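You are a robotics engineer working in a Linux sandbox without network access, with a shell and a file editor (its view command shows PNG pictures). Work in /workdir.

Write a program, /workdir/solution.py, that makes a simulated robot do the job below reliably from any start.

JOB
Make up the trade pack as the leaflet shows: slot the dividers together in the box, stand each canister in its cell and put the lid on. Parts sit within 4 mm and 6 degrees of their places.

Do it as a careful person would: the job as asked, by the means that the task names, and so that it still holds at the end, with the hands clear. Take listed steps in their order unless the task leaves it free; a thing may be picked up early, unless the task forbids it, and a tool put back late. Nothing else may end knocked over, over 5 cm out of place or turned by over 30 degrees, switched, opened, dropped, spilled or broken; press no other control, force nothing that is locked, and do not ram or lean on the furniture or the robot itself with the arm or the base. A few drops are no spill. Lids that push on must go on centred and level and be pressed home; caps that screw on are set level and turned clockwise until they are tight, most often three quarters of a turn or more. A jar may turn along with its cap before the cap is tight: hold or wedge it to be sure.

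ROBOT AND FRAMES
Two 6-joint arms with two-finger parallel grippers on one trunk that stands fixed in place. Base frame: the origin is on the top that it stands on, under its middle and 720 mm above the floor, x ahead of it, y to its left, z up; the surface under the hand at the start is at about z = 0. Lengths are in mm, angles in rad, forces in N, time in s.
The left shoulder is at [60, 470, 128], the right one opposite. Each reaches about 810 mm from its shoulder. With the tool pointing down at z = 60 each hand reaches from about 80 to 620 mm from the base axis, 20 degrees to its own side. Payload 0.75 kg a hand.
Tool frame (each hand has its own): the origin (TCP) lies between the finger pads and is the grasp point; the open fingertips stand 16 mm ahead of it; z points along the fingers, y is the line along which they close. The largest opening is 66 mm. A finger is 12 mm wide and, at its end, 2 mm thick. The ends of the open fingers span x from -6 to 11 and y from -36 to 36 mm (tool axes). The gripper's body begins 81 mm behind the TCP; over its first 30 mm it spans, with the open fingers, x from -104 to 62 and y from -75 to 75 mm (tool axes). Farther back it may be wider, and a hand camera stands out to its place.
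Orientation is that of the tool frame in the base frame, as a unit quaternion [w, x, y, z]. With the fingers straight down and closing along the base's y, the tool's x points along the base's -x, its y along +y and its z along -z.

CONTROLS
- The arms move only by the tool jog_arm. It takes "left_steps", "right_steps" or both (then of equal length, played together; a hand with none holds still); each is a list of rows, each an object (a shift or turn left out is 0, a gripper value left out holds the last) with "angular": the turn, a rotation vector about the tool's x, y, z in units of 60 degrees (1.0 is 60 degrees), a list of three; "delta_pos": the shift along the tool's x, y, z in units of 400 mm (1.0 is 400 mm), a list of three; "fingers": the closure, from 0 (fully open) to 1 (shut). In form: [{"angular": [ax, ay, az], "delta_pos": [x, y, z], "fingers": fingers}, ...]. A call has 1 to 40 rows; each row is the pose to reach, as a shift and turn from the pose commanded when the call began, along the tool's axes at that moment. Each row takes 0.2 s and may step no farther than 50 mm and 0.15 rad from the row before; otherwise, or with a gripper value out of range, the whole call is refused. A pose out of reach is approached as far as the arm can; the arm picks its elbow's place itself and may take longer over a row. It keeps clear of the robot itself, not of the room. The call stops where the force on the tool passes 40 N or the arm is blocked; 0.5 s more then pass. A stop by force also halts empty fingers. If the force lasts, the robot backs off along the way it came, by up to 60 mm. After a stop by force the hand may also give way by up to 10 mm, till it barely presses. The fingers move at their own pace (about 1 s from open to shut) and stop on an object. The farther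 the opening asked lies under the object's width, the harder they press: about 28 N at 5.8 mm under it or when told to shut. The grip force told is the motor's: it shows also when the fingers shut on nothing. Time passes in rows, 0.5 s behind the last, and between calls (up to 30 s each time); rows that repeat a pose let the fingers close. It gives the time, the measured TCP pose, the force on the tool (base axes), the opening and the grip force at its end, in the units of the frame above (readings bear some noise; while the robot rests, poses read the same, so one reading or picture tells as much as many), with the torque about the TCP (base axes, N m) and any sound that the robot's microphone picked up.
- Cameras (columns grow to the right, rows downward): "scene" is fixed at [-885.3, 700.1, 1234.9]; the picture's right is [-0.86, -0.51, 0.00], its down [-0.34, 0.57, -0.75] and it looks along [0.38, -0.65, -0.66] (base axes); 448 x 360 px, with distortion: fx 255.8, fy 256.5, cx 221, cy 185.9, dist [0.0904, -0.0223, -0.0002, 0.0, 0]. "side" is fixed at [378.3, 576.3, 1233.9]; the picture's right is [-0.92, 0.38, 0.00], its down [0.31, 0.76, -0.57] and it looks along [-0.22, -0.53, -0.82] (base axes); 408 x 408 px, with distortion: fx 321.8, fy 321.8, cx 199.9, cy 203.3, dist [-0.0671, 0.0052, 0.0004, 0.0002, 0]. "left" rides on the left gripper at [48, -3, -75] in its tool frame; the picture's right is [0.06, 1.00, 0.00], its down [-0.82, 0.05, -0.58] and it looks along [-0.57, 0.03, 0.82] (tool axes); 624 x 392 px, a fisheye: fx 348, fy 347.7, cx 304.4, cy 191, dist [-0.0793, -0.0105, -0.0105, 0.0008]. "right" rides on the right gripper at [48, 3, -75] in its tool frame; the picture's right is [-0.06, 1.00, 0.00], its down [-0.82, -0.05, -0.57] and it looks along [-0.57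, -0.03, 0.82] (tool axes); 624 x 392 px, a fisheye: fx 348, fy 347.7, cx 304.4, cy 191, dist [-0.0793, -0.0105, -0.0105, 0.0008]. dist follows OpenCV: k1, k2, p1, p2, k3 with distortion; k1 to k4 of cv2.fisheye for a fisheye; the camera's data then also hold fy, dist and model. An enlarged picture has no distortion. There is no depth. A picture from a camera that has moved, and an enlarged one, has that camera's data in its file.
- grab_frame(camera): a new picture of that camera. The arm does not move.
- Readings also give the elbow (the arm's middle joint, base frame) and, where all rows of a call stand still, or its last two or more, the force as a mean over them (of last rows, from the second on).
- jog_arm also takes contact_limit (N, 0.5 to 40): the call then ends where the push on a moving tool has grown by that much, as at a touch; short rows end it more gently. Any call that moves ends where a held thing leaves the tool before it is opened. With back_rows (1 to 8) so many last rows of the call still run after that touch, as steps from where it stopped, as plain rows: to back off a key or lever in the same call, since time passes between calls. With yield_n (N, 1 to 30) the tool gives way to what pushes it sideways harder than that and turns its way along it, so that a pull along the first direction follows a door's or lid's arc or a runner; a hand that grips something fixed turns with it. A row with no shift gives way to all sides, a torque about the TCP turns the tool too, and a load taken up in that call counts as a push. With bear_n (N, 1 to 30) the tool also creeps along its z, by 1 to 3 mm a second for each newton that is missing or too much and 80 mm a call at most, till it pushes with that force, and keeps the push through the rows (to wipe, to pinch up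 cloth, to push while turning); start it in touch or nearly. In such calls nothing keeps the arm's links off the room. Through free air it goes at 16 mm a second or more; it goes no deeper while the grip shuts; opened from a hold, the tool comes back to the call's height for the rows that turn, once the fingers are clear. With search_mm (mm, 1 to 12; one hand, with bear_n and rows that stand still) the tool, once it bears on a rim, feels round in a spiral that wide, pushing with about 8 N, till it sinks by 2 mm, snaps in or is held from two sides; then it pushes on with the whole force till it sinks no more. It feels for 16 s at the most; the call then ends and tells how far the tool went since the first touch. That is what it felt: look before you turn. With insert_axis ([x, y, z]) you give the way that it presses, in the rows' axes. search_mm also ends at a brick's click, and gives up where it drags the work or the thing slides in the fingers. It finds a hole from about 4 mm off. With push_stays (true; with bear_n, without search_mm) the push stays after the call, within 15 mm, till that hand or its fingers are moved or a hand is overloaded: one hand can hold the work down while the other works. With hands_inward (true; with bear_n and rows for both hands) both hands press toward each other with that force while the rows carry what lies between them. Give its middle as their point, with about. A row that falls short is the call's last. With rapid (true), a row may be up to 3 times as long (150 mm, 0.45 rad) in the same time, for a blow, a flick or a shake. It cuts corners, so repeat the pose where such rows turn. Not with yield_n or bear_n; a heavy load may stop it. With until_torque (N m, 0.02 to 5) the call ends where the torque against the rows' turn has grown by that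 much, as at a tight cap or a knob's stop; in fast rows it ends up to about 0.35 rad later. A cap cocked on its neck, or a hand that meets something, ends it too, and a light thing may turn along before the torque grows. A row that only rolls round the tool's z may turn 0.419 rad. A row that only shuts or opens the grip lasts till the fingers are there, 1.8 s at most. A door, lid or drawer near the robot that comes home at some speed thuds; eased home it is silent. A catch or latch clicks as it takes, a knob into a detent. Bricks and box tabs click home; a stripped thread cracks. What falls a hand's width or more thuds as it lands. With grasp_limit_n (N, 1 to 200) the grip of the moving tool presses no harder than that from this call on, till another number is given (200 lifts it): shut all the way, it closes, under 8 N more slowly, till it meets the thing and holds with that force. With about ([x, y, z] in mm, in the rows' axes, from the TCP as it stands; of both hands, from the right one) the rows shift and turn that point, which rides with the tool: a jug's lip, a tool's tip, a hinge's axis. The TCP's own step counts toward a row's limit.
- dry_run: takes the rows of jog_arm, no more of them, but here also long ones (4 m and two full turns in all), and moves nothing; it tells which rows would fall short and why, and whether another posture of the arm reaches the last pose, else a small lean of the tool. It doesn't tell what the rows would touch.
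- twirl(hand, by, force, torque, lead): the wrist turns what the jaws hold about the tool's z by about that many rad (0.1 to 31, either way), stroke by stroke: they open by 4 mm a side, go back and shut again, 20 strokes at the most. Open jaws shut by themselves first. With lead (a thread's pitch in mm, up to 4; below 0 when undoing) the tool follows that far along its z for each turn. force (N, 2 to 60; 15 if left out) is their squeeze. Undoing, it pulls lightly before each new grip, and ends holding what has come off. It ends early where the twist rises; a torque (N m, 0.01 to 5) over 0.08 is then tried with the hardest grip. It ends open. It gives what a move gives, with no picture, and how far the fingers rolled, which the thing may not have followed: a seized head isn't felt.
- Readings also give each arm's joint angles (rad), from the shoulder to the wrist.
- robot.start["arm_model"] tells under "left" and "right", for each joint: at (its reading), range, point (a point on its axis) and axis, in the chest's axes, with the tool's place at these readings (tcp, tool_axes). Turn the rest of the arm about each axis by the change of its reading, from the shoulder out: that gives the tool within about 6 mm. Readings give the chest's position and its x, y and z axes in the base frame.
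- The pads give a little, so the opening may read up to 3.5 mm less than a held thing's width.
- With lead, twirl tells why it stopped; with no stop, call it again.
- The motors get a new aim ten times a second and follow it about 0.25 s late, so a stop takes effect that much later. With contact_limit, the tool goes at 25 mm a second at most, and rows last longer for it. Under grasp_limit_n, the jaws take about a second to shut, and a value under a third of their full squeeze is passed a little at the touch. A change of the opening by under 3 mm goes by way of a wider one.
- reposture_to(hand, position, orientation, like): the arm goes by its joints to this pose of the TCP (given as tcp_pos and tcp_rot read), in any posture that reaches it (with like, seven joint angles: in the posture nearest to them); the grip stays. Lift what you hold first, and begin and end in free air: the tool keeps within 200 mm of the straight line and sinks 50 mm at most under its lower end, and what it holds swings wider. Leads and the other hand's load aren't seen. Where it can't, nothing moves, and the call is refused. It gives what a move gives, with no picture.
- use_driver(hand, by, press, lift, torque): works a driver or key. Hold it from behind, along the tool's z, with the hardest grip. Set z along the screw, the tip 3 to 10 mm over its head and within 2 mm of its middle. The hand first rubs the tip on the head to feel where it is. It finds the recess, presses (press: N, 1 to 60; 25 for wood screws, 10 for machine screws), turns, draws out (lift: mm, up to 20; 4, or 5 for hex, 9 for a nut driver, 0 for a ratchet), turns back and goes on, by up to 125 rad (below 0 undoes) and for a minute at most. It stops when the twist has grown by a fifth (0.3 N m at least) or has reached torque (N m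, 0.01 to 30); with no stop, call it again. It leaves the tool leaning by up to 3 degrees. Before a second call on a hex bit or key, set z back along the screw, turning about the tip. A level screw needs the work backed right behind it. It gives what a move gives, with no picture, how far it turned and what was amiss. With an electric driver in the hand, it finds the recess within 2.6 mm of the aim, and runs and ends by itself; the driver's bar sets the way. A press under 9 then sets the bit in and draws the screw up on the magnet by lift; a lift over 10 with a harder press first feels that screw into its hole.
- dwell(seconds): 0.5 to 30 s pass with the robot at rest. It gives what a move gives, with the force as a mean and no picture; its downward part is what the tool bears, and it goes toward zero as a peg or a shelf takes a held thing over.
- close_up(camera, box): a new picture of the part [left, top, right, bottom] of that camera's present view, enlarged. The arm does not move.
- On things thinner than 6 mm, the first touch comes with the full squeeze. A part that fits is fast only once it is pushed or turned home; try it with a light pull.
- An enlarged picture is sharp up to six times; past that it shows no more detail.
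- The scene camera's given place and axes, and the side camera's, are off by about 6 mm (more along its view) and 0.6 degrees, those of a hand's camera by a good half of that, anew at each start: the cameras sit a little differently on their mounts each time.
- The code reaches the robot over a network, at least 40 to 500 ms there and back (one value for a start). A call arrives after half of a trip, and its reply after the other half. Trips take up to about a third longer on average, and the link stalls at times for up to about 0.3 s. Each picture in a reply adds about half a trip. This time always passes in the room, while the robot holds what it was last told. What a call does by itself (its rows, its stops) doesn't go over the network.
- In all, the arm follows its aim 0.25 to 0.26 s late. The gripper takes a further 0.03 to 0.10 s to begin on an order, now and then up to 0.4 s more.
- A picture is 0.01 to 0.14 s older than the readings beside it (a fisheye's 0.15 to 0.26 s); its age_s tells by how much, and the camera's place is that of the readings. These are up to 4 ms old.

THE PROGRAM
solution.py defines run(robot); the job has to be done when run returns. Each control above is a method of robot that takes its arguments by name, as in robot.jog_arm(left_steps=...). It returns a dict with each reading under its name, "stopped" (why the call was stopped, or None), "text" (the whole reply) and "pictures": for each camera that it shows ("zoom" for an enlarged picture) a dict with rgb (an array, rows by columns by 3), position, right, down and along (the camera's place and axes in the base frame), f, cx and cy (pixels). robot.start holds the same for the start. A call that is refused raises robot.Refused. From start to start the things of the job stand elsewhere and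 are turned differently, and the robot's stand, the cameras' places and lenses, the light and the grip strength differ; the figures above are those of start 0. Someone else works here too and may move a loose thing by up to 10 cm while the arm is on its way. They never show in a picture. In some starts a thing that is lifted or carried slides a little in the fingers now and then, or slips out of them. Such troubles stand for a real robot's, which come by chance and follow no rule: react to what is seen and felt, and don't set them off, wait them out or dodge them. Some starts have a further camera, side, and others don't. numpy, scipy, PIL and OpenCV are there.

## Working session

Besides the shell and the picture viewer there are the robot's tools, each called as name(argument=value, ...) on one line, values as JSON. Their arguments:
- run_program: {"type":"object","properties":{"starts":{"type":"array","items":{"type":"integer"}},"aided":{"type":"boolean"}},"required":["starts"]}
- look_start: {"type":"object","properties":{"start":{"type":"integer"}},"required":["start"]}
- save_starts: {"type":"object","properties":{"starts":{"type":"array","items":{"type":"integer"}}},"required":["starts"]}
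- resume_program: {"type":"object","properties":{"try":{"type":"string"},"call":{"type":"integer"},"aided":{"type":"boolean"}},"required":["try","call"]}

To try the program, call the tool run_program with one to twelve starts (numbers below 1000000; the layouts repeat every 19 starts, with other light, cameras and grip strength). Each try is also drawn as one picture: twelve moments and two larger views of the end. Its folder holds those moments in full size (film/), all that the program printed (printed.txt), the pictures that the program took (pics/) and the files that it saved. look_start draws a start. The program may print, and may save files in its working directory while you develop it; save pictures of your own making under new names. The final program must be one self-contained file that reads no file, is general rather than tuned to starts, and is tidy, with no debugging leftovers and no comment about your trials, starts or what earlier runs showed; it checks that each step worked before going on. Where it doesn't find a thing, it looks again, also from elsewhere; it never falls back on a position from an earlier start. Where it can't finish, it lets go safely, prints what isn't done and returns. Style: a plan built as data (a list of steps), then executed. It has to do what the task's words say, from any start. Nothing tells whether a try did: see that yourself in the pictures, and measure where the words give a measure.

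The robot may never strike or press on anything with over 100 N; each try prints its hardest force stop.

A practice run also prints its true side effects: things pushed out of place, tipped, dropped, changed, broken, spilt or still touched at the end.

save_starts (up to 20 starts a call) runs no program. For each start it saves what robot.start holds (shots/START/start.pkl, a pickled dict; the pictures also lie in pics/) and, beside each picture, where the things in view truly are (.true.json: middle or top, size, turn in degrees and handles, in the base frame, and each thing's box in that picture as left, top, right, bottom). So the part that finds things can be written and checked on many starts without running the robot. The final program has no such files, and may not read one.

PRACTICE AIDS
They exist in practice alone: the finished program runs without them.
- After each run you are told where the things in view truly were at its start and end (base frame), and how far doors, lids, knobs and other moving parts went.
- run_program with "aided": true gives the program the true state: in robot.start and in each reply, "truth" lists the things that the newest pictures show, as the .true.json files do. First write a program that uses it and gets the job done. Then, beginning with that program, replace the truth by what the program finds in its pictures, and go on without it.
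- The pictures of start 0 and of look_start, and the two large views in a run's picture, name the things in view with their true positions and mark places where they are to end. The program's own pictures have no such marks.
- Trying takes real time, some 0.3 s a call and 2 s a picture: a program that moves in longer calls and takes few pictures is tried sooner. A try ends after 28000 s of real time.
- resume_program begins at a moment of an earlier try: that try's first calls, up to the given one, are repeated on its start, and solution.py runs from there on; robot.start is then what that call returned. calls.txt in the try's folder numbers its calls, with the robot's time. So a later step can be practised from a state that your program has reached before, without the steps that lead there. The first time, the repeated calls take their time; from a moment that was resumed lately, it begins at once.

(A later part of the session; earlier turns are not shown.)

```bash
cd /workdir && ls -la . src runs | head -80
```

```text
.:
total 8064
drwxr-xr-x  8 agent agent    4096 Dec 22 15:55 .
drwxr-xr-x 22 root  root     4096 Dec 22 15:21 ..
-rw-r--r--  1 agent agent     789 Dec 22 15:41 an1.py
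-rw-r--r--  1 agent agent     914 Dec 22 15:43 an2.py
-rw-r--r--  1 agent agent    1205 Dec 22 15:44 an3.py
-rw-r--r--  1 agent agent 8120919 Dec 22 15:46 an4.pkl
-rw-r--r--  1 agent agent    1107 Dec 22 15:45 an4.py
-rw-r--r--  1 agent agent    1171 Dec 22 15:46 an5.py
-rw-r--r--  1 agent agent    1498 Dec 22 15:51 an6.py
-rw-r--r--  1 agent agent    4265 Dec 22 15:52 an7.py
-rw-r--r--  1 agent agent    1421 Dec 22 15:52 an8.py
-rw-r--r--  1 agent agent     331 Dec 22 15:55 build.py
-rw-r--r--  1 agent agent    2397 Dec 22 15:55 dev.py
-rw-r--r--  1 agent agent    2823 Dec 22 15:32 kin.py
-rw-r--r--  1 agent agent     846 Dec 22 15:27 mont.py
drwxr-xr-x  2 agent agent    4096 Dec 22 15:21 pics
-rw-r--r--  1 agent agent     621 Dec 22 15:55 probe.py
drwxr-xr-x 15 agent agent    4096 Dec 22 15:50 runs
drwxr-xr-x 22 agent agent    4096 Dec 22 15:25 shots
-rw-r--r--  1 agent agent   31551 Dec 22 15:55 solution.py
drwxr-xr-x  2 agent agent    4096 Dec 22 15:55 src
drwxr-xr-x  3 agent agent    4096 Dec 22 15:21 start0
-rw-r--r--  1 agent agent     344 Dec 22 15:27 truth.py
drwxr-xr-x  2 agent agent    4096 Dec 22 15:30 v
-rw-r--r--  1 agent agent    1412 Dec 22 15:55 wrap.py

runs:
total 60
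drwxr-xr-x 15 agent agent 4096 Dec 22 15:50 .
drwxr-xr-x  8 agent agent 4096 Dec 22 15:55 ..
drwxr-xr-x  4 agent agent 4096 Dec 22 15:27 002_start0
drwxr-xr-x  4 agent agent 4096 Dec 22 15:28 003_start10
drwxr-xr-x  4 agent agent 4096 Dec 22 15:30 004_start10
drwxr-xr-x  4 agent agent 4096 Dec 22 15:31 005_start1000
drwxr-xr-x  4 agent agent 4096 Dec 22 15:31 005_start14
drwxr-xr-x  4 agent agent 4096 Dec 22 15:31 005_start19
drwxr-xr-x  4 agent agent 4096 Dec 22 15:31 005_start2
drwxr-xr-x  4 agent agent 4096 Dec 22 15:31 005_start3
drwxr-xr-x  4 agent agent 4096 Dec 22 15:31 005_start7
drwxr-xr-x  4 agent agent 4096 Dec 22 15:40 006_start10
drwxr-xr-x  4 agent agent 4096 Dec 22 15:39 006_start29
drwxr-xr-x  4 agent agent 4096 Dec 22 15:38 006_start48
drwxr-xr-x  4 agent agent 4096 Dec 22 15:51 007_start29

src:
total 44
drwxr-xr-x 2 agent agent  4096 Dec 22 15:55 .
drwxr-xr-x 8 agent agent  4096 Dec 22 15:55 ..
-rw-r--r-- 1 agent agent  3558 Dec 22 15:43 10_geometry.py
-rw-r--r-- 1 agent agent  4408 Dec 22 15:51 20_shapes.py
-rw-r--r-- 1 agent agent 11159 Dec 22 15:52 30_vision.py
-rw-r--r-- 1 agent agent 10389 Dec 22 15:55 40_arm.py
```

```bash
cd /workdir && cat src/10_geometry.py src/20_shapes.py
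```

```text
import itertools

import cv2
import numpy as np
from numpy.linalg import inv, norm
from scipy.spatial import ConvexHull
from scipy.spatial.transform import Rotation


# ---------------------------------------------------------------- poses (4 x 4, mm)

DEG = np.pi / 180


def pose(position=(0, 0, 0), rotation=None):
    T = np.eye(4)
    T[:3, 3] = position
    if rotation is not None:
        T[:3, :3] = rotation
    return T


def turn(vector):
    return cv2.Rodrigues(np.asarray(vector, float))[0]


def turn_vector(R):
    return Rotation.from_matrix(R).as_rotvec()


def from_twist(twist):
    return pose(twist[:3], turn(twist[3:]))


def to_twist(T):
    return np.r_[T[:3, 3], turn_vector(T[:3, :3])]


def flat(x=0.0, y=0.0, z=0.0, yaw=0.0):
    return pose((x, y, z), turn((0, 0, yaw)))


def yaw_of(T):
    return np.arctan2(T[1, 0], T[0, 0])


def tilt_of(T):
    return np.arccos(np.clip(T[2, 2], -1, 1))


def raised(T, height):
    return pose((0, 0, height)) @ T


def apply(T, points):
    return np.asarray(points, float) @ T[:3, :3].T + T[:3, 3]


def between(A, B, share):
    return A @ from_twist(to_twist(inv(A) @ B) * share)


def wrap(angle, period=2 * np.pi):
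    return (angle + period / 2) % period - period / 2


def unit(v):
    return v / np.maximum(norm(v, axis=-1, keepdims=True), 1e-12)


def ramp(x, zero, one):
    return np.clip((x - zero) / (one - zero), 0, 1)


def grid(*axes):
    return np.stack(np.meshgrid(*axes, indexing="ij"), -1).reshape(-1, len(axes)).astype(float)


def pointing(heading, lean=0.0):
    """Tool axes with the fingers down, the camera facing heading, and the fingers leant that way."""
    return turn((0, 0, heading)) @ turn((0, -lean, 0)) @ np.diag([-1.0, 1.0, -1.0])


class Frame:
    """A pose that rides on another one, or on the table if it has no parent."""

    def __init__(self, local=None, parent=None):
        self.local = np.eye(4) if local is None else local
        self.parent = parent

    @property
    def pose(self):
        return self.local if self.parent is None else self.parent.pose @ self.local

    def chain(self):
        return [self] + (self.parent.chain() if self.parent else [])

    def attach(self, parent):
        self.local = self.pose if parent is None else inv(parent.pose) @ self.pose
        self.parent = parent


class Solid:
    """The convex hull of some corners."""

    def __init__(self, corners):
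        self.corners = np.asarray(corners, float)
        planes = np.unique(ConvexHull(self.corners).equations.round(5), axis=0)
        self.normals, self.offsets = planes[:, :3], planes[:, 3]

    def depth(self, origin, rays, grow=0.0):
        """How far along each ray the solid begins; infinite for a miss."""
        height = self.normals @ origin + self.offsets - grow
        rate = rays @ self.normals.T
        rate[np.abs(rate) < 1e-9] = 1e-9
        t = -height / rate
        enter = np.where(rate < 0, t, 0).max(1)
        leave = np.where(rate > 0, t, np.inf).min(1)
        return np.where(enter < leave, enter, np.inf)

    def distance(self, points):
        """A lower bound on each point's distance; negative inside."""
        return (points @ self.normals.T + self.offsets).max(-1)


def block(x, y, z):
    return Solid(grid(x, y, z))


def circle(radius, z, count):
    a = np.arange(count) * 2 * np.pi / count
    return np.c_[radius * np.cos(a), radius * np.sin(a), np.full(count, z)]


def drum(radius, bottom, top, sides=16):
    return Solid(np.r_[circle(radius, bottom, sides), circle(radius, top, sides)])


# ---------------------------------------------------------------- the things' shapes

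BOX = (137.6, 92.6, 58.0)
WALL = 2.5
FLOOR = 3.0
LID = (145.6, 100.6, 57.8)
HANDLE = (50.0, 6.0, 84.0)
RACK = (150.0, 120.0, 24.0)
RACK_FLOOR = 6.0
PITCH = 45.0
LONG, SHORT, CARD, DIVIDER_TOP = 131.0, 86.0, 3.0, 68.0
RADIUS, CANISTER_TOP, BAND = 19.0, 94.0, (28.6, 59.8)
LEAFLET = (420.0, 193.0, 265.0)
LEAFLET_RIDGE = 35.0


def loop(points):
    return list(zip(points, np.roll(points, -1, 0)))


def rectangle(length, width, z):
    return np.array([(i * length / 2, j * width / 2, z) for i, j in ((1, 1), (-1, 1), (-1, -1), (1, -1))])


def cuboid_lines(length, width, height):
    foot, top = rectangle(length, width, 0), rectangle(length, width, height)
    return loop(foot) + loop(top) + list(zip(foot, top))


def cuboid(length, width, top, bottom=0.0):
    return Solid(np.r_[rectangle(length, width, bottom), rectangle(length, width, top)])


def spread(lines, step):
    """Points along lines, with the lines' directions."""
    points, directions = [np.zeros((0, 3))], [np.zeros((0, 3))]
    for a, b in np.asarray(lines, float):
        count = max(1, round(norm(b - a) / step))
        points.append(a + np.outer((np.arange(count) + 0.5) / count, b - a))
        directions.append(np.tile(unit(b - a), (count, 1)))
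    return np.concatenate(points), np.concatenate(directions)


class Body(Frame):
    """A rigid thing: solids that hide and obstruct, and lines that show as edges. Its origin is under its middle."""

    def __init__(self, name, colour, solids, lines=(), blur=0.0):
        super().__init__()
        self.name, self.colour, self.solids, self.lines = name, colour, solids, lines
        self.blur = blur
        self.corners = np.concatenate([s.corners for s in solids])
        self.middle = (self.corners.min(0) + self.corners.max(0)) / 2
        self.reach = norm(self.corners - self.middle, axis=1).max()

    @property
    def centre(self):
        return apply(self.pose, self.middle)

    def edges(self, eye, step):
        return spread(self.lines, step)

    def depth(self, origin, rays, grow=0.0):
        back = inv(self.pose)
        origin, rays = apply(back, origin), rays @ back[:3, :3].T
        depth = np.full(len(rays), np.inf)
        near = norm(np.cross(rays, self.middle - origin), axis=1) < self.reach + 2 * abs(grow)
        if near.any():
            depth[near] = np.min([s.depth(origin, rays[near], grow) for s in self.solids], 0)
        return depth

    def distance(self, points):
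        points = apply(inv(self.pose), points)
        return np.min([s.distance(points) for s in self.solids], 0)


class Canister(Body):
    def __init__(self, name, colour):
        super().__init__(name, colour, [drum(RADIUS, 0, CANISTER_TOP, 20)])

    def edges(self, eye, step):
        heading = np.arctan2(eye[1], eye[0])
        half = np.arccos(min(1.0, RADIUS / max(norm(eye[:2]), 1e-6)))
        sides = [RADIUS * np.array([np.cos(a), np.sin(a)]) for a in (heading - half, heading + half) if half]
        points, directions = spread([((*s, 3), (*s, CANISTER_TOP - 3)) for s in sides], step)
        count = max(12, round(2 * np.pi * RADIUS / step))
        rings = np.concatenate([circle(RADIUS, z, count) for z in (0, *BAND, CANISTER_TOP)])
        return np.r_[points, rings], np.r_[directions, unit(np.cross((0, 0, 1), rings))]


def make_box():
    x, y, z = BOX[0] / 2, BOX[1] / 2, BOX[2]
    walls = [block((-x, x), (s * y, s * (y - WALL)), (0, z)) for s in (1, -1)]
    walls += [block((s * x, s * (x - WALL)), (-y, y), (0, z)) for s in (1, -1)]
    lines = cuboid_lines(*BOX) + loop(rectangle(BOX[0] - 2 * WALL, BOX[1] - 2 * WALL, z))
    return Body("box", "brown", walls + [cuboid(*BOX[:2], FLOOR)], lines)


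def make_lid():
    return Body("lid", "green", [cuboid(*LID), cuboid(*HANDLE, LID[2])], cuboid_lines(*LID))


def make_rack():
    return Body("rack", "brown", [cuboid(*RACK)], cuboid_lines(*RACK))


def make_divider(name, length):
    return Body(name, "white", [cuboid(length, CARD, DIVIDER_TOP)], cuboid_lines(length, CARD, DIVIDER_TOP))


def make_leaflet():
    foot = rectangle(*LEAFLET[:2], 0)
    ridge = np.c_[foot[:, 0], np.full(4, LEAFLET_RIDGE), np.full(4, LEAFLET[2])]
    lines = [(foot[2], foot[3]), (ridge[2], ridge[3])] + list(zip(foot, ridge))
    return Body("leaflet", "white", [Solid(np.r_[foot, ridge[:2]])], lines)
```

```bash
cd /workdir && cat src/30_vision.py src/40_arm.py
```

```text
# ---------------------------------------------------------------- pictures

TABLE_TINT = np.array([0.64, 0.81, 1.0])


def hue_saturation_value(rgb):
    return cv2.split(cv2.cvtColor(np.asarray(rgb, np.float32) / 255, cv2.COLOR_RGB2HSV))


def white_balance(rgb):
    """Gains that give the table its usual tint, or None where too little of it shows."""
    hue, saturation, value = hue_saturation_value(rgb)
    table = (abs(hue - 215) < 30) & (saturation > 0.12) & (value > 0.3) & (value < 0.95)
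    if table.mean() < 0.08:
        return None
    pixels = rgb[table].astype(float)
    gains = TABLE_TINT / np.median(pixels / pixels[:, 2:], 0)
    return gains / gains.mean()


def colour_maps(rgb):
    """For each colour, how much each pixel looks like it (0 to 1)."""
    hue, saturation, value = hue_saturation_value(rgb)

    def tint(middle, full, none):
        return ramp(abs(wrap(hue - middle, 360)), none, full) * ramp(value, 0.05, 0.1)

    return {
        "brown": tint(27, 12, 17) * ramp(saturation, 0.2, 0.32),
        "green": tint(135, 35, 50) * ramp(saturation, 0.12, 0.22),
        "red": tint(-2, 11, 16) * ramp(saturation, 0.25, 0.4),
        "yellow": tint(54, 11, 17) * np.maximum(ramp(saturation, 0.3, 0.45),
                                                ramp(saturation, 0.1, 0.2) * ramp(value, 0.85, 0.95)),
        "blue": tint(214, 16, 26) * ramp(saturation, 0.47, 0.57),
        "black": ramp(saturation, 0.3, 0.2) * ramp(value, 0.55, 0.4),
        "white": np.where(abs(hue - 215) < 50, ramp(saturation, 0.2, 0.12),
                          ramp(saturation, 0.34, 0.24)) * ramp(value, 0.22, 0.36),
    }


class View(Frame):
    """A picture, and the frame of its camera (x right, y down, z along the view)."""

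    def __init__(self, picture, local, parent=None, gains=1.0):
        super().__init__(local, parent)
        self.rgb = cv2.GaussianBlur(picture["rgb"].astype(np.float32), (0, 0), 0.8)
        self.size = np.array(self.rgb.shape[1::-1])
        self.focal = np.array([picture["f"], picture.get("fy", picture["f"])])
        self.principal = np.array([picture["cx"], picture["cy"]]) - PIXEL_CENTRE
        self.model, self.dist = picture.get("model"), picture.get("dist")
        self.colours = colour_maps(self.rgb * gains)

    def project(self, points):
        p = apply(inv(self.pose), points)
        across = np.maximum(norm(p[..., :2], axis=-1), 1e-9)
        angle = np.arctan2(across, p[..., 2])
        if self.model == "fisheye":
            radius = angle * np.polyval([*self.dist[::-1], 1], angle ** 2)
        else:
            radius = np.tan(np.minimum(angle, 1.2))
            if self.dist is not None:
                radius = radius * np.polyval([self.dist[1], self.dist[0], 1], radius ** 2)
        radius = np.where(angle < 1.0, radius, 10.0)
        return p[..., :2] * (radius / across)[..., None] * self.focal + self.principal

    def inside(self, pixels, margin=4):
        return ((pixels >= margin) & (pixels <= self.size - 1 - margin)).all(-1)

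    @staticmethod
    def sample(image, pixels):
        pixels = pixels.astype(np.float32)
        return cv2.remap(image, pixels[..., 0], pixels[..., 1], cv2.INTER_LINEAR, borderMode=cv2.BORDER_REPLICATE)


PIXEL_CENTRE = 0.0


class Outline:
    """The edge points of a body that a view should show, and the edges that it does show near each."""

    def __init__(self, view, body, scene, span):
        self.view, self.body = view, body
        T, eye = body.pose, view.pose[:3, 3]
        scale = norm(body.centre - eye) / view.focal[0]
        local, directions = body.edges(apply(inv(T), eye), max(2.0, 6 * scale))
        points, directions = apply(T, local), directions @ T[:3, :3].T
        pixels = view.project(points)
        self.total = len(points)
        rays, distance = unit(points - eye), norm(points - eye, axis=1)
        sideways = np.cross(rays, directions)
        keep = view.inside(pixels) & (norm(sideways, axis=1) > 0.15)
        keep[keep] = body.depth(eye, rays[keep], -0.2) > distance[keep]
        local, points, directions, pixels, rays, distance, sideways = (
            a[keep] for a in (local, points, directions, pixels, rays, distance, sideways))
        self.count = len(local)
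        if not self.count:
            return

        sideways = unit(sideways) * max(2.5 / view.focal[0], 0.8 / distance.mean())
        flanks = unit(np.r_[rays - sideways, rays + sideways])
        depths = np.array([b.depth(eye, flanks, 0.0 if b is body else b.blur) for b in scene]).reshape(len(scene), 2, -1)
        own = np.array([b is body for b in scene])
        alike = np.array([b.colour == body.colour for b in scene])
        hidden = (depths[~own] < distance).any((0, 1))
        filled = np.isfinite(depths.min(0))
        on_body = own[depths.argmin(0)] & filled
        on_colour = alike[depths.argmin(0)] & filled
        keep = ~hidden & on_body.any(0)
        self.count = int(keep.sum())
        if not self.count:
            return

        along = unit(view.project(points + 0.1 * directions) - pixels)
        normals = np.c_[-along[:, 1], along[:, 0]]
        outward = view.project(points + sideways) - pixels
        normals *= (np.sign((normals * outward).sum(1)) * np.where(on_body[0], 1, -1))[:, None]
        self.local, self.pixels, self.normals = local[keep], pixels[keep], normals[keep]
        self.border = (on_colour[0] != on_colour[1])[keep]
        self.scan(span)

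    def scan(self, span):
        """Rates every step in the picture within span pixels across each edge point."""
        steps = np.arange(-span - 3, span + 4)
        lines = self.pixels[:, None] + steps[None, :, None] * self.normals[:, None]
        rgb = View.sample(self.view.rgb, lines)
        colour = View.sample(self.view.colours[self.body.colour], lines)
        slope = norm(rgb[:, 2:] - rgb[:, :-2], axis=2) / 2
        before, here, after = slope[:, 1:-3], slope[:, 2:-2], slope[:, 3:-1]
        peak = (here >= before) & (here > after) & self.view.inside(lines[:, 3:-3], 2)
        self.places = steps[3:-3] + np.clip((before - after) / np.minimum(2 * (before + after - 2 * here), -1e-6), -0.5, 0.5)
        self.drop = np.clip(colour[:, :-6] - colour[:, 6:], 0, 1)
        self.strength = peak * ramp(here, 1.5, 8.0)
        self.rating = self.strength * np.where(self.border[:, None], 0.25 + 0.75 * self.drop, 0.4)

    def best_shift(self, span):
        """Where each point's edge is expected, from the shift in the picture that suits the whole outline best."""
        rating = cv2.GaussianBlur(self.rating.astype(np.float32), (9, 1), 1.8)
        shifts = grid(*[np.arange(-span, span + 1, 2)] * 2)
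        shifts = shifts[norm(shifts, axis=1) <= span]
        across = shifts @ self.normals.T
        votes = rating[np.arange(self.count), np.round(across).astype(int) + span].sum(1)
        return across[np.argmax(votes * (1 - 0.25 * (norm(shifts, axis=1) / span) ** 2))]

    def offsets(self):
        """How far each point has moved across its edge since the scan, its place, and the rate of that."""
        points = apply(self.body.pose, self.local)
        pixels = self.view.project(points + np.r_[np.zeros((1, 3)), 0.05 * np.eye(3)][:, None])
        across = ((pixels - self.pixels) * self.normals).sum(-1)
        return across[0], points, (across[1:] - across[0]).T / 0.05

    def match(self, expected, width):
        weights = self.rating * np.exp(-0.5 * ((self.places - expected[:, None]) / width) ** 2)
        best = np.arange(self.count), weights.argmax(1)
        return self.places[best], weights[best]

    def support(self):
        """How many of the border points are borne out by the picture, and how many there are."""
        near = abs(self.places - self.offsets()[0][:, None]) < 1.6
        good = (near * self.strength * (0.4 + 0.6 * ramp(self.drop, 0.1, 0.5))).max(1)
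        return np.array([good[self.border].sum(), self.border.sum()])


def slack(shift, angle, lift=None, tilt=None):
    """How far a frame may plausibly be off, along and about its own axes (mm, degrees)."""
    lift, tilt = shift if lift is None else lift, angle if tilt is None else tilt
    return np.maximum([shift, shift, lift, tilt * DEG, tilt * DEG, angle * DEG], 1e-5)


class Fit:
    """Moves the loose frames (frame: slack) until the bodies' outlines lie on the edges in the views."""

    NOISE = 1.0

    def __init__(self, views, bodies, scene, loose, span=24):
        self.frames = list(loose)
        self.priors = [f.local for f in self.frames]
        self.prior_weight = np.concatenate([loose[f] for f in self.frames]) ** -2.0
        self.information = np.diag(self.prior_weight)
        for reach, widths in ((span, (4, 3, 3)), (10, (3, 2, 2, 1.5)), (4, (1.5, 1, 1, 0.8))):
            outlines = [Outline(v, b, scene, reach) for v in views for b in bodies]
            self.outlines = [o for o in outlines if o.count >= 6]
            for k, width in enumerate(widths):
                self.improve(width, reach if k == 0 and reach > 10 else 0)

    def improve(self, width, span):
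        information = np.diag(self.prior_weight)
        pull = -self.prior_weight * np.concatenate([to_twist(inv(p) @ f.local) for p, f in zip(self.priors, self.frames)])
        for outline in self.outlines:
            now, points, rate = outline.offsets()
            wanted, weight = outline.match(outline.best_shift(span) if span else now, width)
            J = self.rows(outline.body, outline.view, points, rate)
            weight = weight / self.NOISE ** 2
            information += J.T @ (J * weight[:, None])
            pull += J.T @ (weight * (wanted - now))
        self.information = information
        for frame, twist in zip(self.frames, np.linalg.solve(information, pull).reshape(-1, 6)):
            frame.local = frame.local @ from_twist(twist)

    def rows(self, body, reference, points, directions):
        """How points of body move along directions, as seen from reference, when the loose frames move."""
        J = np.zeros((len(points), 6 * len(self.frames)))
        for k, frame in enumerate(self.frames):
            sign = (frame in body.chain()) - (frame in reference.chain())
            if sign:
                T = frame.pose
                J[:, 6 * k:6 * k + 3] = sign * directions @ T[:3, :3]
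                J[:, 6 * k + 3:6 * k + 6] = sign * np.cross(points - T[:3, 3], directions) @ T[:3, :3]
        return J

    def support(self, body=None, view=None):
        """The share of the expected border that was found, and the number of its points."""
        found, expected = sum((o.support() for o in self.outlines
                               if body in (None, o.body) and view in (None, o.view)), np.zeros(2))
        return found / max(expected, 1), int(expected)

    def doubt(self, body, reference):
        """The largest standard error (mm) of the body's corners as seen from reference."""
        points = np.repeat(apply(body.pose, body.corners), 3, 0)
        J = self.rows(body, reference, points, np.tile(np.eye(3), (len(body.corners), 1)))
        return np.sqrt((J @ inv(self.information) * J).sum(1).max())


# ---------------------------------------------------------------- the robot

JOINTS = [0, 1, 3, 4, 5, 6]
OPEN = 66.0
PAD = np.array([3.0, 0.0, 8.0])
SHOULDER_SAG = 3.5e-5


def make_finger(side):
    """A finger in the tool's frame, as it stands when shut."""
    mirror = np.array([1, side, 1])
    blade = [(-0.9, -0.2, 16), (7.5, -0.2, 16), (8.6, 1.2, 16), (-0.9, 1.5, 16), (18.45, 20.4, -30),
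             (-22, 23, -30), (-22.05, 5.6, -42), (20, 5.6, -42), (-26, 26, -42), (20, 26, -42)]
    knuckle = grid((-26, 27), (9, 29), (-32, -48))
    root = grid((-24, 22), (7, 30), (-48, -81))
    lines = [((6.7, -0.22, 16), (-0.1, -0.27, 16)), ((9.9, 1.3, 13.2), (16.2, 15.3, -18.5)),
             ((-1.5, -0.1, 14.3), (-19.9, 5.0, -36.2))]
    solids = [Solid(np.array(corners) * mirror) for corners in (blade, knuckle, root)]
    return Body("finger", "black", solids, np.array(lines) * mirror, blur=1.2)


def make_palm():
    return Body("palm", "black", [block((-28, 26), (-75, 75), (-97, -81)), block((-40, 14), (-30, 30), (-134, -97)),
                                  block((-104, -38), (-25, 25), (-138, -92)), block((26, 62), (-12, 12), (-102, -72))], blur=3.0)


def make_link(length):
    return Body("link", "black", [drum(38, -25, length + 25, 8)], blur=3.0)


def make_mast():
    pole = Solid(np.r_[circle(24, 100, 8), circle(24, 600, 8) + (-170, 0, 0)])
    return Body("mast", "black", [drum(50, 0, 110), pole], blur=3.0)


def skin(body, step):
    """Points all over the edges of a body's solids."""
    lines = []
    for solid in body.solids:
        on_face = abs(solid.corners @ solid.normals.T + solid.offsets) < 0.01
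        lines += [(solid.corners[i], solid.corners[j]) for i, j in itertools.combinations(range(len(on_face)), 2)
                  if (on_face[i] & on_face[j]).sum() >= 2]
    return np.r_[body.corners, spread(lines, step)[0]]


class Kinematics:
    """A six-joint arm whose last three axes meet in the wrist."""

    def __init__(self, start, side):
        model = start["arm_model"][side]
        chest = pose(start["chest position"], Rotation.from_matrix(np.transpose(start["chest axes"])).as_matrix())
        self.at = np.array(model["at"])[JOINTS]
        self.points = apply(chest, np.array(model["point"])[JOINTS])
        self.axes = unit(np.array(model["axis"])[JOINTS] @ chest[:3, :3].T)
        self.tool = chest @ pose(model["tcp"], Rotation.from_matrix(np.transpose(model["tool_axes"])).as_matrix())
        straight = np.r_[self.at[:3], 0, 0, 0]
        moves = self.moves(straight)
        self.points = np.array([apply(T, p) for T, p in zip(moves, self.points)])
        self.axes = np.array([T[:3, :3] @ a for T, a in zip(moves, self.axes)])
        self.tool, self.at = moves[-1] @ self.tool, straight
        self.shoulder, elbow, wrist = self.points[[1, 2, 4]]
        self.lengths = norm(elbow - self.shoulder), norm(wrist - elbow)
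        self.wrist_in_tool = apply(inv(self.tool), wrist)
        self.rest = self.triangle(wrist)
        self.wrist_axes = np.array([self.axes[3], self.axes[4], np.cross(self.axes[3], self.axes[4])]).T
        self.low, self.high = (np.array(model["range"])[JOINTS] + (0.13, -0.13)).T
        self.low[2:5], self.high[3] = (0.45, -1.7, 0.3), 1.7

    def moves(self, q):
        T, moves = np.eye(4), []
        for point, axis, angle in zip(self.points, self.axes, q - self.at):
            R = turn(axis * angle)
            T = T @ pose(point - R @ point, R)
            moves.append(T)
        return moves

    def forward(self, q):
        return self.moves(q)[-1] @ self.tool

    def bones(self, q):
        moves = self.moves(q)
        return apply(moves[2], self.points[2]), apply(moves[4], self.points[4]), moves[-1] @ self.tool

    def triangle(self, wrist):
        (x, y, z), (a, b) = wrist - self.shoulder, self.lengths
        c = np.sqrt(x * x + y * y + z * z)
        rise = np.arctan2(z, np.hypot(x, y)) + np.arccos(np.clip((a * a + c * c - b * b) / (2 * a * c), -1, 1))
        bend = np.arccos(np.clip((c * c - a * a - b * b) / (2 * a * b), -1, 1))
        return np.array([np.arctan2(y, x) * np.sign(self.axes[0, 2]), -rise, bend])

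    def inverse(self, T):
        q = self.at + np.r_[self.triangle(apply(T, self.wrist_in_tool)) - self.rest, 0, 0, 0]
        M = self.wrist_axes.T @ self.moves(q)[2][:3, :3].T @ T[:3, :3] @ self.tool[:3, :3].T @ self.wrist_axes
        q[3:] = np.arctan2(M[1, 0], -M[2, 0]), np.arccos(np.clip(M[0, 0], -1, 1)), np.arctan2(M[0, 1], M[0, 2])
        return q


class Arm:
    """One arm. Joint angles are true ones: the readings plus offsets that are learnt from the pictures."""

    def __init__(self, robot, side):
        self.robot, self.side = robot, side
        self.sign = 1 if side == "left" else -1
        self.kinematics = Kinematics(robot.start, side)
        self.offsets, self.trim, self.lag = np.zeros(6), np.zeros(6), np.zeros(6)
        self.tool = Frame()
        self.fingers, self.palm = [make_finger(s) for s in (1, -1)], make_palm()
        self.links = [make_link(length) for length in (*self.kinematics.lengths, 45)]
        self.foot = Body("foot", "black", [drum(110, 0, 22), drum(62, 0, 160)], blur=3.0)
        self.foot.local = flat(*self.kinematics.shoulder[:2])
        for body in (*self.fingers, self.palm):
            body.parent = self.tool
        self.finger_skin, self.palm_skin = skin(self.fingers[0], 6), skin(self.palm, 20)
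        self.held, self.grip, self.gains = None, OPEN, np.ones(3)
        self.read(robot.start)
        self.command = self.reading
        self.lens = robot.start["pictures"][side]
        axes = Rotation.from_matrix(np.transpose([self.lens[k] for k in ("right", "down", "along")])).as_matrix()
        self.camera = Frame(inv(self.reading) @ pose(self.lens["position"], axes), self.tool)

    @property
    def bodies(self):
        return [*self.fingers, self.palm, *self.links, self.foot]

    @property
    def q(self):
        return self.angles + self.offsets + self.trim

    def read(self, reply):
        w, x, y, z = reply[f"{self.side}_tcp_rot"]
        self.reading = pose(reply[f"{self.side}_tcp_pos"], Rotation.from_quat([x, y, z, w]).as_matrix())
        self.angles = np.array(reply[f"{self.side}_joint angles"])[JOINTS]
        self.opening = reply[f"{self.side}_grip_width"]
        self.force = np.array(reply[f"{self.side}_ft_force"])
        self.set_model(self.q, self.opening)

    def set_model(self, q, opening):
        elbow, wrist, self.tool.local = self.kinematics.bones(q)
        joints = [self.kinematics.shoulder, elbow, wrist, self.tool.local[:3, 3]]
        for link, a, b in zip(self.links, joints, joints[1:]):
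            link.local = pose(a, Rotation.align_vectors([b - a], [(0, 0, 1)])[0].as_matrix())
        for finger, side in zip(self.fingers, (1, -1)):
            finger.local = pose((0, side * opening / 2, 0))

    def solve(self, T):
        """The joint angles for a pose of the tool, or None if it is out of reach."""
        q = self.kinematics.inverse(T)
        return q if self.leeway(q).min() >= 0 else None

    def leeway(self, q):
        return np.minimum(q - self.offsets - self.kinematics.low, self.kinematics.high - q + self.offsets)

    def points(self, q, opening, load=()):
        """Points on the fingers, the palm and a load, then along the links, with their radii."""
        elbow, wrist, T = self.kinematics.bones(q)
        finger = self.finger_skin + (0, opening / 2, 0)
        hand = apply(T, np.concatenate([finger, finger * (1, -1, 1), self.palm_skin, np.reshape(load, (-1, 3))]))
        links = np.r_[np.linspace(elbow, wrist, 9), np.linspace(wrist, apply(T, (0, 0, -150)), 3)]
        return np.r_[hand, links], np.r_[np.zeros(len(hand)), np.full(len(links), 40.0)]

    def jog(self, poses, **options):
        """Commands poses in turn; tells whether all of them were carried out."""
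        for first in range(0, len(poses), 40):
            twists = [to_twist(inv(self.command) @ T) for T in poses[first:first + 40]]
            rows = [{"delta_pos": (t[:3] / 400).tolist(), "angular": (t[3:] / (60 * DEG)).tolist(),
                     "fingers": float(1 - self.grip / OPEN)} for t in twists]
            reply = self.robot.jog_arm(**{f"{self.side}_steps": rows}, **options)
            self.read(reply)
            if reply["stopped"] or "out of reach" in reply["text"]:
                self.command = self.reading
                return False
            self.command = self.command @ from_twist(twists[-1])
        return True

    def follow(self, path, step=35.0, **options):
        """Goes through a list of joint angles, allowing for how far the soft joints trail their command."""
        def outreach(q):
            return norm(self.kinematics.bones(q)[1][:2] - self.kinematics.shoulder[:2])

        sag = [SHOULDER_SAG * (outreach(q) - outreach(self.q)) * np.eye(6)[1] for q in path]
        aims = np.array([self.kinematics.inverse(self.command), *(np.array(path) - self.offsets - self.trim - self.lag - sag)])
        fine = np.concatenate([np.linspace(a, b, 2 + int(abs(b - a).max() / 0.05))[1:] for a, b in zip(aims, aims[1:])])
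        fine = np.r_[aims[:1], fine]
        poses = [self.kinematics.forward(q) for q in fine]
        twists = np.array([to_twist(inv(a) @ b) for a, b in zip(poses, poses[1:])])
        rows = np.r_[0, np.cumsum(np.maximum(norm(twists[:, :3], axis=1) / step, norm(twists[:, 3:], axis=1) / 0.135) + 1e-9)]
        pace = np.r_[0.4, 0.8, np.ones(int(np.ceil(rows[-1] - 2.2))), 0.7, 0.3] if rows[-1] > 1.5 else np.ones(int(rows[-1]) + 1)
        marks = np.cumsum(pace) / pace.sum() * rows[-1]
        poses = [self.kinematics.forward(q) for q in np.transpose([np.interp(marks, rows, joint) for joint in fine.T])]
        done = self.jog(poses + poses[-1:] * 2, **options)
        if done:
            self.lag = np.clip(self.angles - aims[-1], -0.05, 0.05)
        return done

    def line(self, start, goal):
        """Joint angles along a straight line of the tool, or None if part of it is out of reach."""
        count = 1 + int(norm(goal[:3, 3] - start[:3, 3]) / 20)
        path = [self.solve(between(start, goal, (k + 1) / count)) for k in range(count)]
        return None if any(q is None for q in path) else path

        self.grip = opening
        self.jog([self.command])
```

```bash
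cd /workdir && cat probe.py wrap.py build.py dev.py truth.py mont.py
```

```text
SURVEY=[(170,400,300,0,5),(230,130,260,80,0),(170,220,300,-10,5),(200,80,250,-30,5),(200,300,280,-80,0),(260,250,280,-165,0)]
def run(robot):
    arms=[Arm(robot,s) for s in ('left','right')]
    def go(a,x,y,z,h,l):
        T=pose((x,a.sign*y,z),pointing(a.sign*h*DEG,l*DEG));q=a.solve(T)
        if q is None: print('unreachable',x,y,z,a.kinematics.inverse(T));return
        a.follow([q]);note(a.side,to_twist(inv(T)@a.tool.pose)[:3],a.lag*1000)
    for a in arms: go(a,250,420,290,-20,0)
    for a in arms:
        for s in SURVEY:
            go(a,*s);robot.grab_frame(camera=a.side)
        go(a,250,420,290,-20,0)
import pickle, time, traceback
_run = run
class _Rec:
    def __init__(s, robot): s._r = robot; s.start = robot.start; s.Refused = robot.Refused; s.log = [('start', {}, robot.start)]
    def __getattr__(s, name):
        def call(**kw):
            r = getattr(s._r, name)(**kw); s.log.append((name, kw, r))
            if r.get('stopped') or 'out of reach' in r['text'] or 'sound' in r['text'] or 'heard' in r['text']:
                note('!!', [l for l in r['text'].split('\n') if not l.startswith(('left_', 'right_', 'chest', 'clock', 'left joints', 'right joints'))])
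            return r
        return call
_NOTES = []
def note(*a):
    _NOTES.append('[%d] ' % (len(_REC.log) - 1) + ' '.join(str(np.round(x, 2)) if isinstance(x, (float, np.ndarray)) else str(x) for x in a))
def run(robot):
    global _REC
    np.set_printoptions(precision=2, suppress=True, linewidth=200)
    _REC = _Rec(robot); t = time.time(); c = time.process_time()
    try: _run(_REC)
    finally:
        print('real %.0f s cpu %.0f s' % (time.time() - t, time.process_time() - c))
        for _, _, r in _REC.log:
            for p in r.get('pictures', {}).values():
                if isinstance(p['rgb'], np.ndarray): p['rgb'] = cv2.imencode('.webp', p['rgb'][..., ::-1], [cv2.IMWRITE_WEBP_QUALITY, 101])[1].tobytes()
        pickle.dump(_REC.log, open('log.pkl', 'wb')); open('notes.txt', 'w').write('\n'.join(_NOTES) + '\n')
import glob,sys
src=''.join(open(f).read() for f in sorted(glob.glob('/workdir/src/[0-8]*.py')))
if sys.argv[1:]!=['final']:
    for a in sys.argv[1:]: src+='\n\n'+open(a).read()
    src+='\n\n'+open('/workdir/wrap.py').read()
open('/workdir/solution.py','w').write(src);compile(src,'s','exec');print(len(src.split('\n')),'lines')
import glob,pickle,sys,time
for f in sorted(glob.glob('/workdir/src/[0-8]*.py')): exec(compile(open(f).read(),f,'exec'))
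from truth import *
from mont import mont
np.set_printoptions(precision=2,suppress=True,linewidth=200)
def cam_pose(p): return pose(p['position'],Rotation.from_matrix(np.array([p['right'],p['down'],p['along']]).T).as_matrix())
def true_bodies(T):
    B=[]
    for t in T:
        n=t['name']
        b={'trade box':make_box,'trade box lid':make_lid,'divider rack':make_rack,'leaflet':make_leaflet,'long divider':lambda:make_divider(n,LONG),'short divider':lambda:make_divider(n,SHORT)}.get(n,lambda:Canister(n,n.split()[0]))()
        b.local=flat(*t['centre'][:2],t['foot_top_z'][0],t['yaw']*DEG);B.append(b)
    return B
def draw(view,bodies,scene,k=2):
    im=cv2.resize(view.rgb[...,::-1].clip(0,255).astype(np.uint8),None,fx=k,fy=k,interpolation=cv2.INTER_CUBIC)
    for b in bodies:
        o=Outline(view,b,scene,4)
        if not o.count: continue
        pl,w=o.match(np.zeros(o.count),1.)
        for p,ww,bd in zip(o.pixels,w,o.border):
            cv2.circle(im,tuple(np.round(((p+.5)*k-.5)*16).astype(int)),20,((0,255,0) if bd else (255,255,0)) if ww>.12 else (255,0,255),-1,cv2.LINE_AA,4)
    return im
def rectify(view,T,xr,yr,s=6):
    xs=np.arange(xr[0],xr[1],1/s);ys=np.arange(yr[1],yr[0],-1/s)
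    P=np.stack([*np.meshgrid(xs,ys),np.zeros((len(ys),len(xs)))],-1)
    im=View.sample(view.rgb,view.project(apply(T,P)))[...,::-1].clip(0,255).astype(np.uint8).copy()
    for x in range(int(np.ceil(xr[0]/5))*5,int(xr[1]),5):
        for y in range(int(np.ceil(yr[0]/5))*5,int(yr[1]),5):
            u,v=round((x-xr[0])*s),round((yr[1]-y)*s);cv2.circle(im,(u,v),1 if x%10==0 and y%10==0 else 0,(0,0,255),-1)
            if x%10==0 and y==0: cv2.putText(im,str(x),(u,v),0,.35,(0,255,255))
            if y%10==0 and x==0: cv2.putText(im,str(y),(u,v),0,.35,(0,255,255))
    return im
def load_pic(path):
    import json
    p=json.load(open(path+'.json'));p['rgb']=cv2.imread(path+'.png')[...,::-1].copy();return p
def load(path):
    log=pickle.load(open(path+'/log.pkl','rb'))
    for _,_,r in log:
        for p in r.get('pictures',{}).values():
            if isinstance(p['rgb'],bytes): p['rgb']=cv2.imdecode(np.frombuffer(p['rgb'],np.uint8),1)[...,::-1].copy()
    return log
class Stub:
    class Refused(Exception): pass
    def __init__(s,st): s.start=st
import json,glob,pickle
def truth(s):
    T={}
    for f in sorted(glob.glob(f'/workdir/shots/{s}/pics/*.true.json')):
        for t in json.load(open(f))['things']:
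            T[(t['name'],tuple(t['centre']))]=t
    return sorted(T.values(),key=lambda t:t['name'])
def start(s): return pickle.load(open(f'/workdir/shots/{s}/start.pkl','rb'))
import sys,cv2,numpy as np
def mont(files,out,cols=2,scale=1.0,labels=None):
    ims=[cv2.imread(f) if isinstance(f,str) else f for f in files]
    ims=[cv2.resize(i,None,fx=scale,fy=scale,interpolation=cv2.INTER_CUBIC if scale>1 else cv2.INTER_AREA) for i in ims]
    h=max(i.shape[0] for i in ims); w=max(i.shape[1] for i in ims)
    rows=(len(ims)+cols-1)//cols
    M=np.zeros((rows*h,cols*w,3),np.uint8)
    for k,i in enumerate(ims):
        i=i.copy()
        lab=labels[k] if labels else (files[k][-32:] if isinstance(files[k],str) else '')
        cv2.putText(i,str(lab),(3,12),0,0.4,(0,0,0),3);cv2.putText(i,str(lab),(3,12),0,0.4,(0,255,255),1)
        M[k//cols*h:k//cols*h+i.shape[0],k%cols*w:k%cols*w+i.shape[1]]=i
    cv2.imwrite(out,M)
if __name__=='__main__':
    mont(sys.argv[4:],sys.argv[1],int(sys.argv[2]),float(sys.argv[3]))
```

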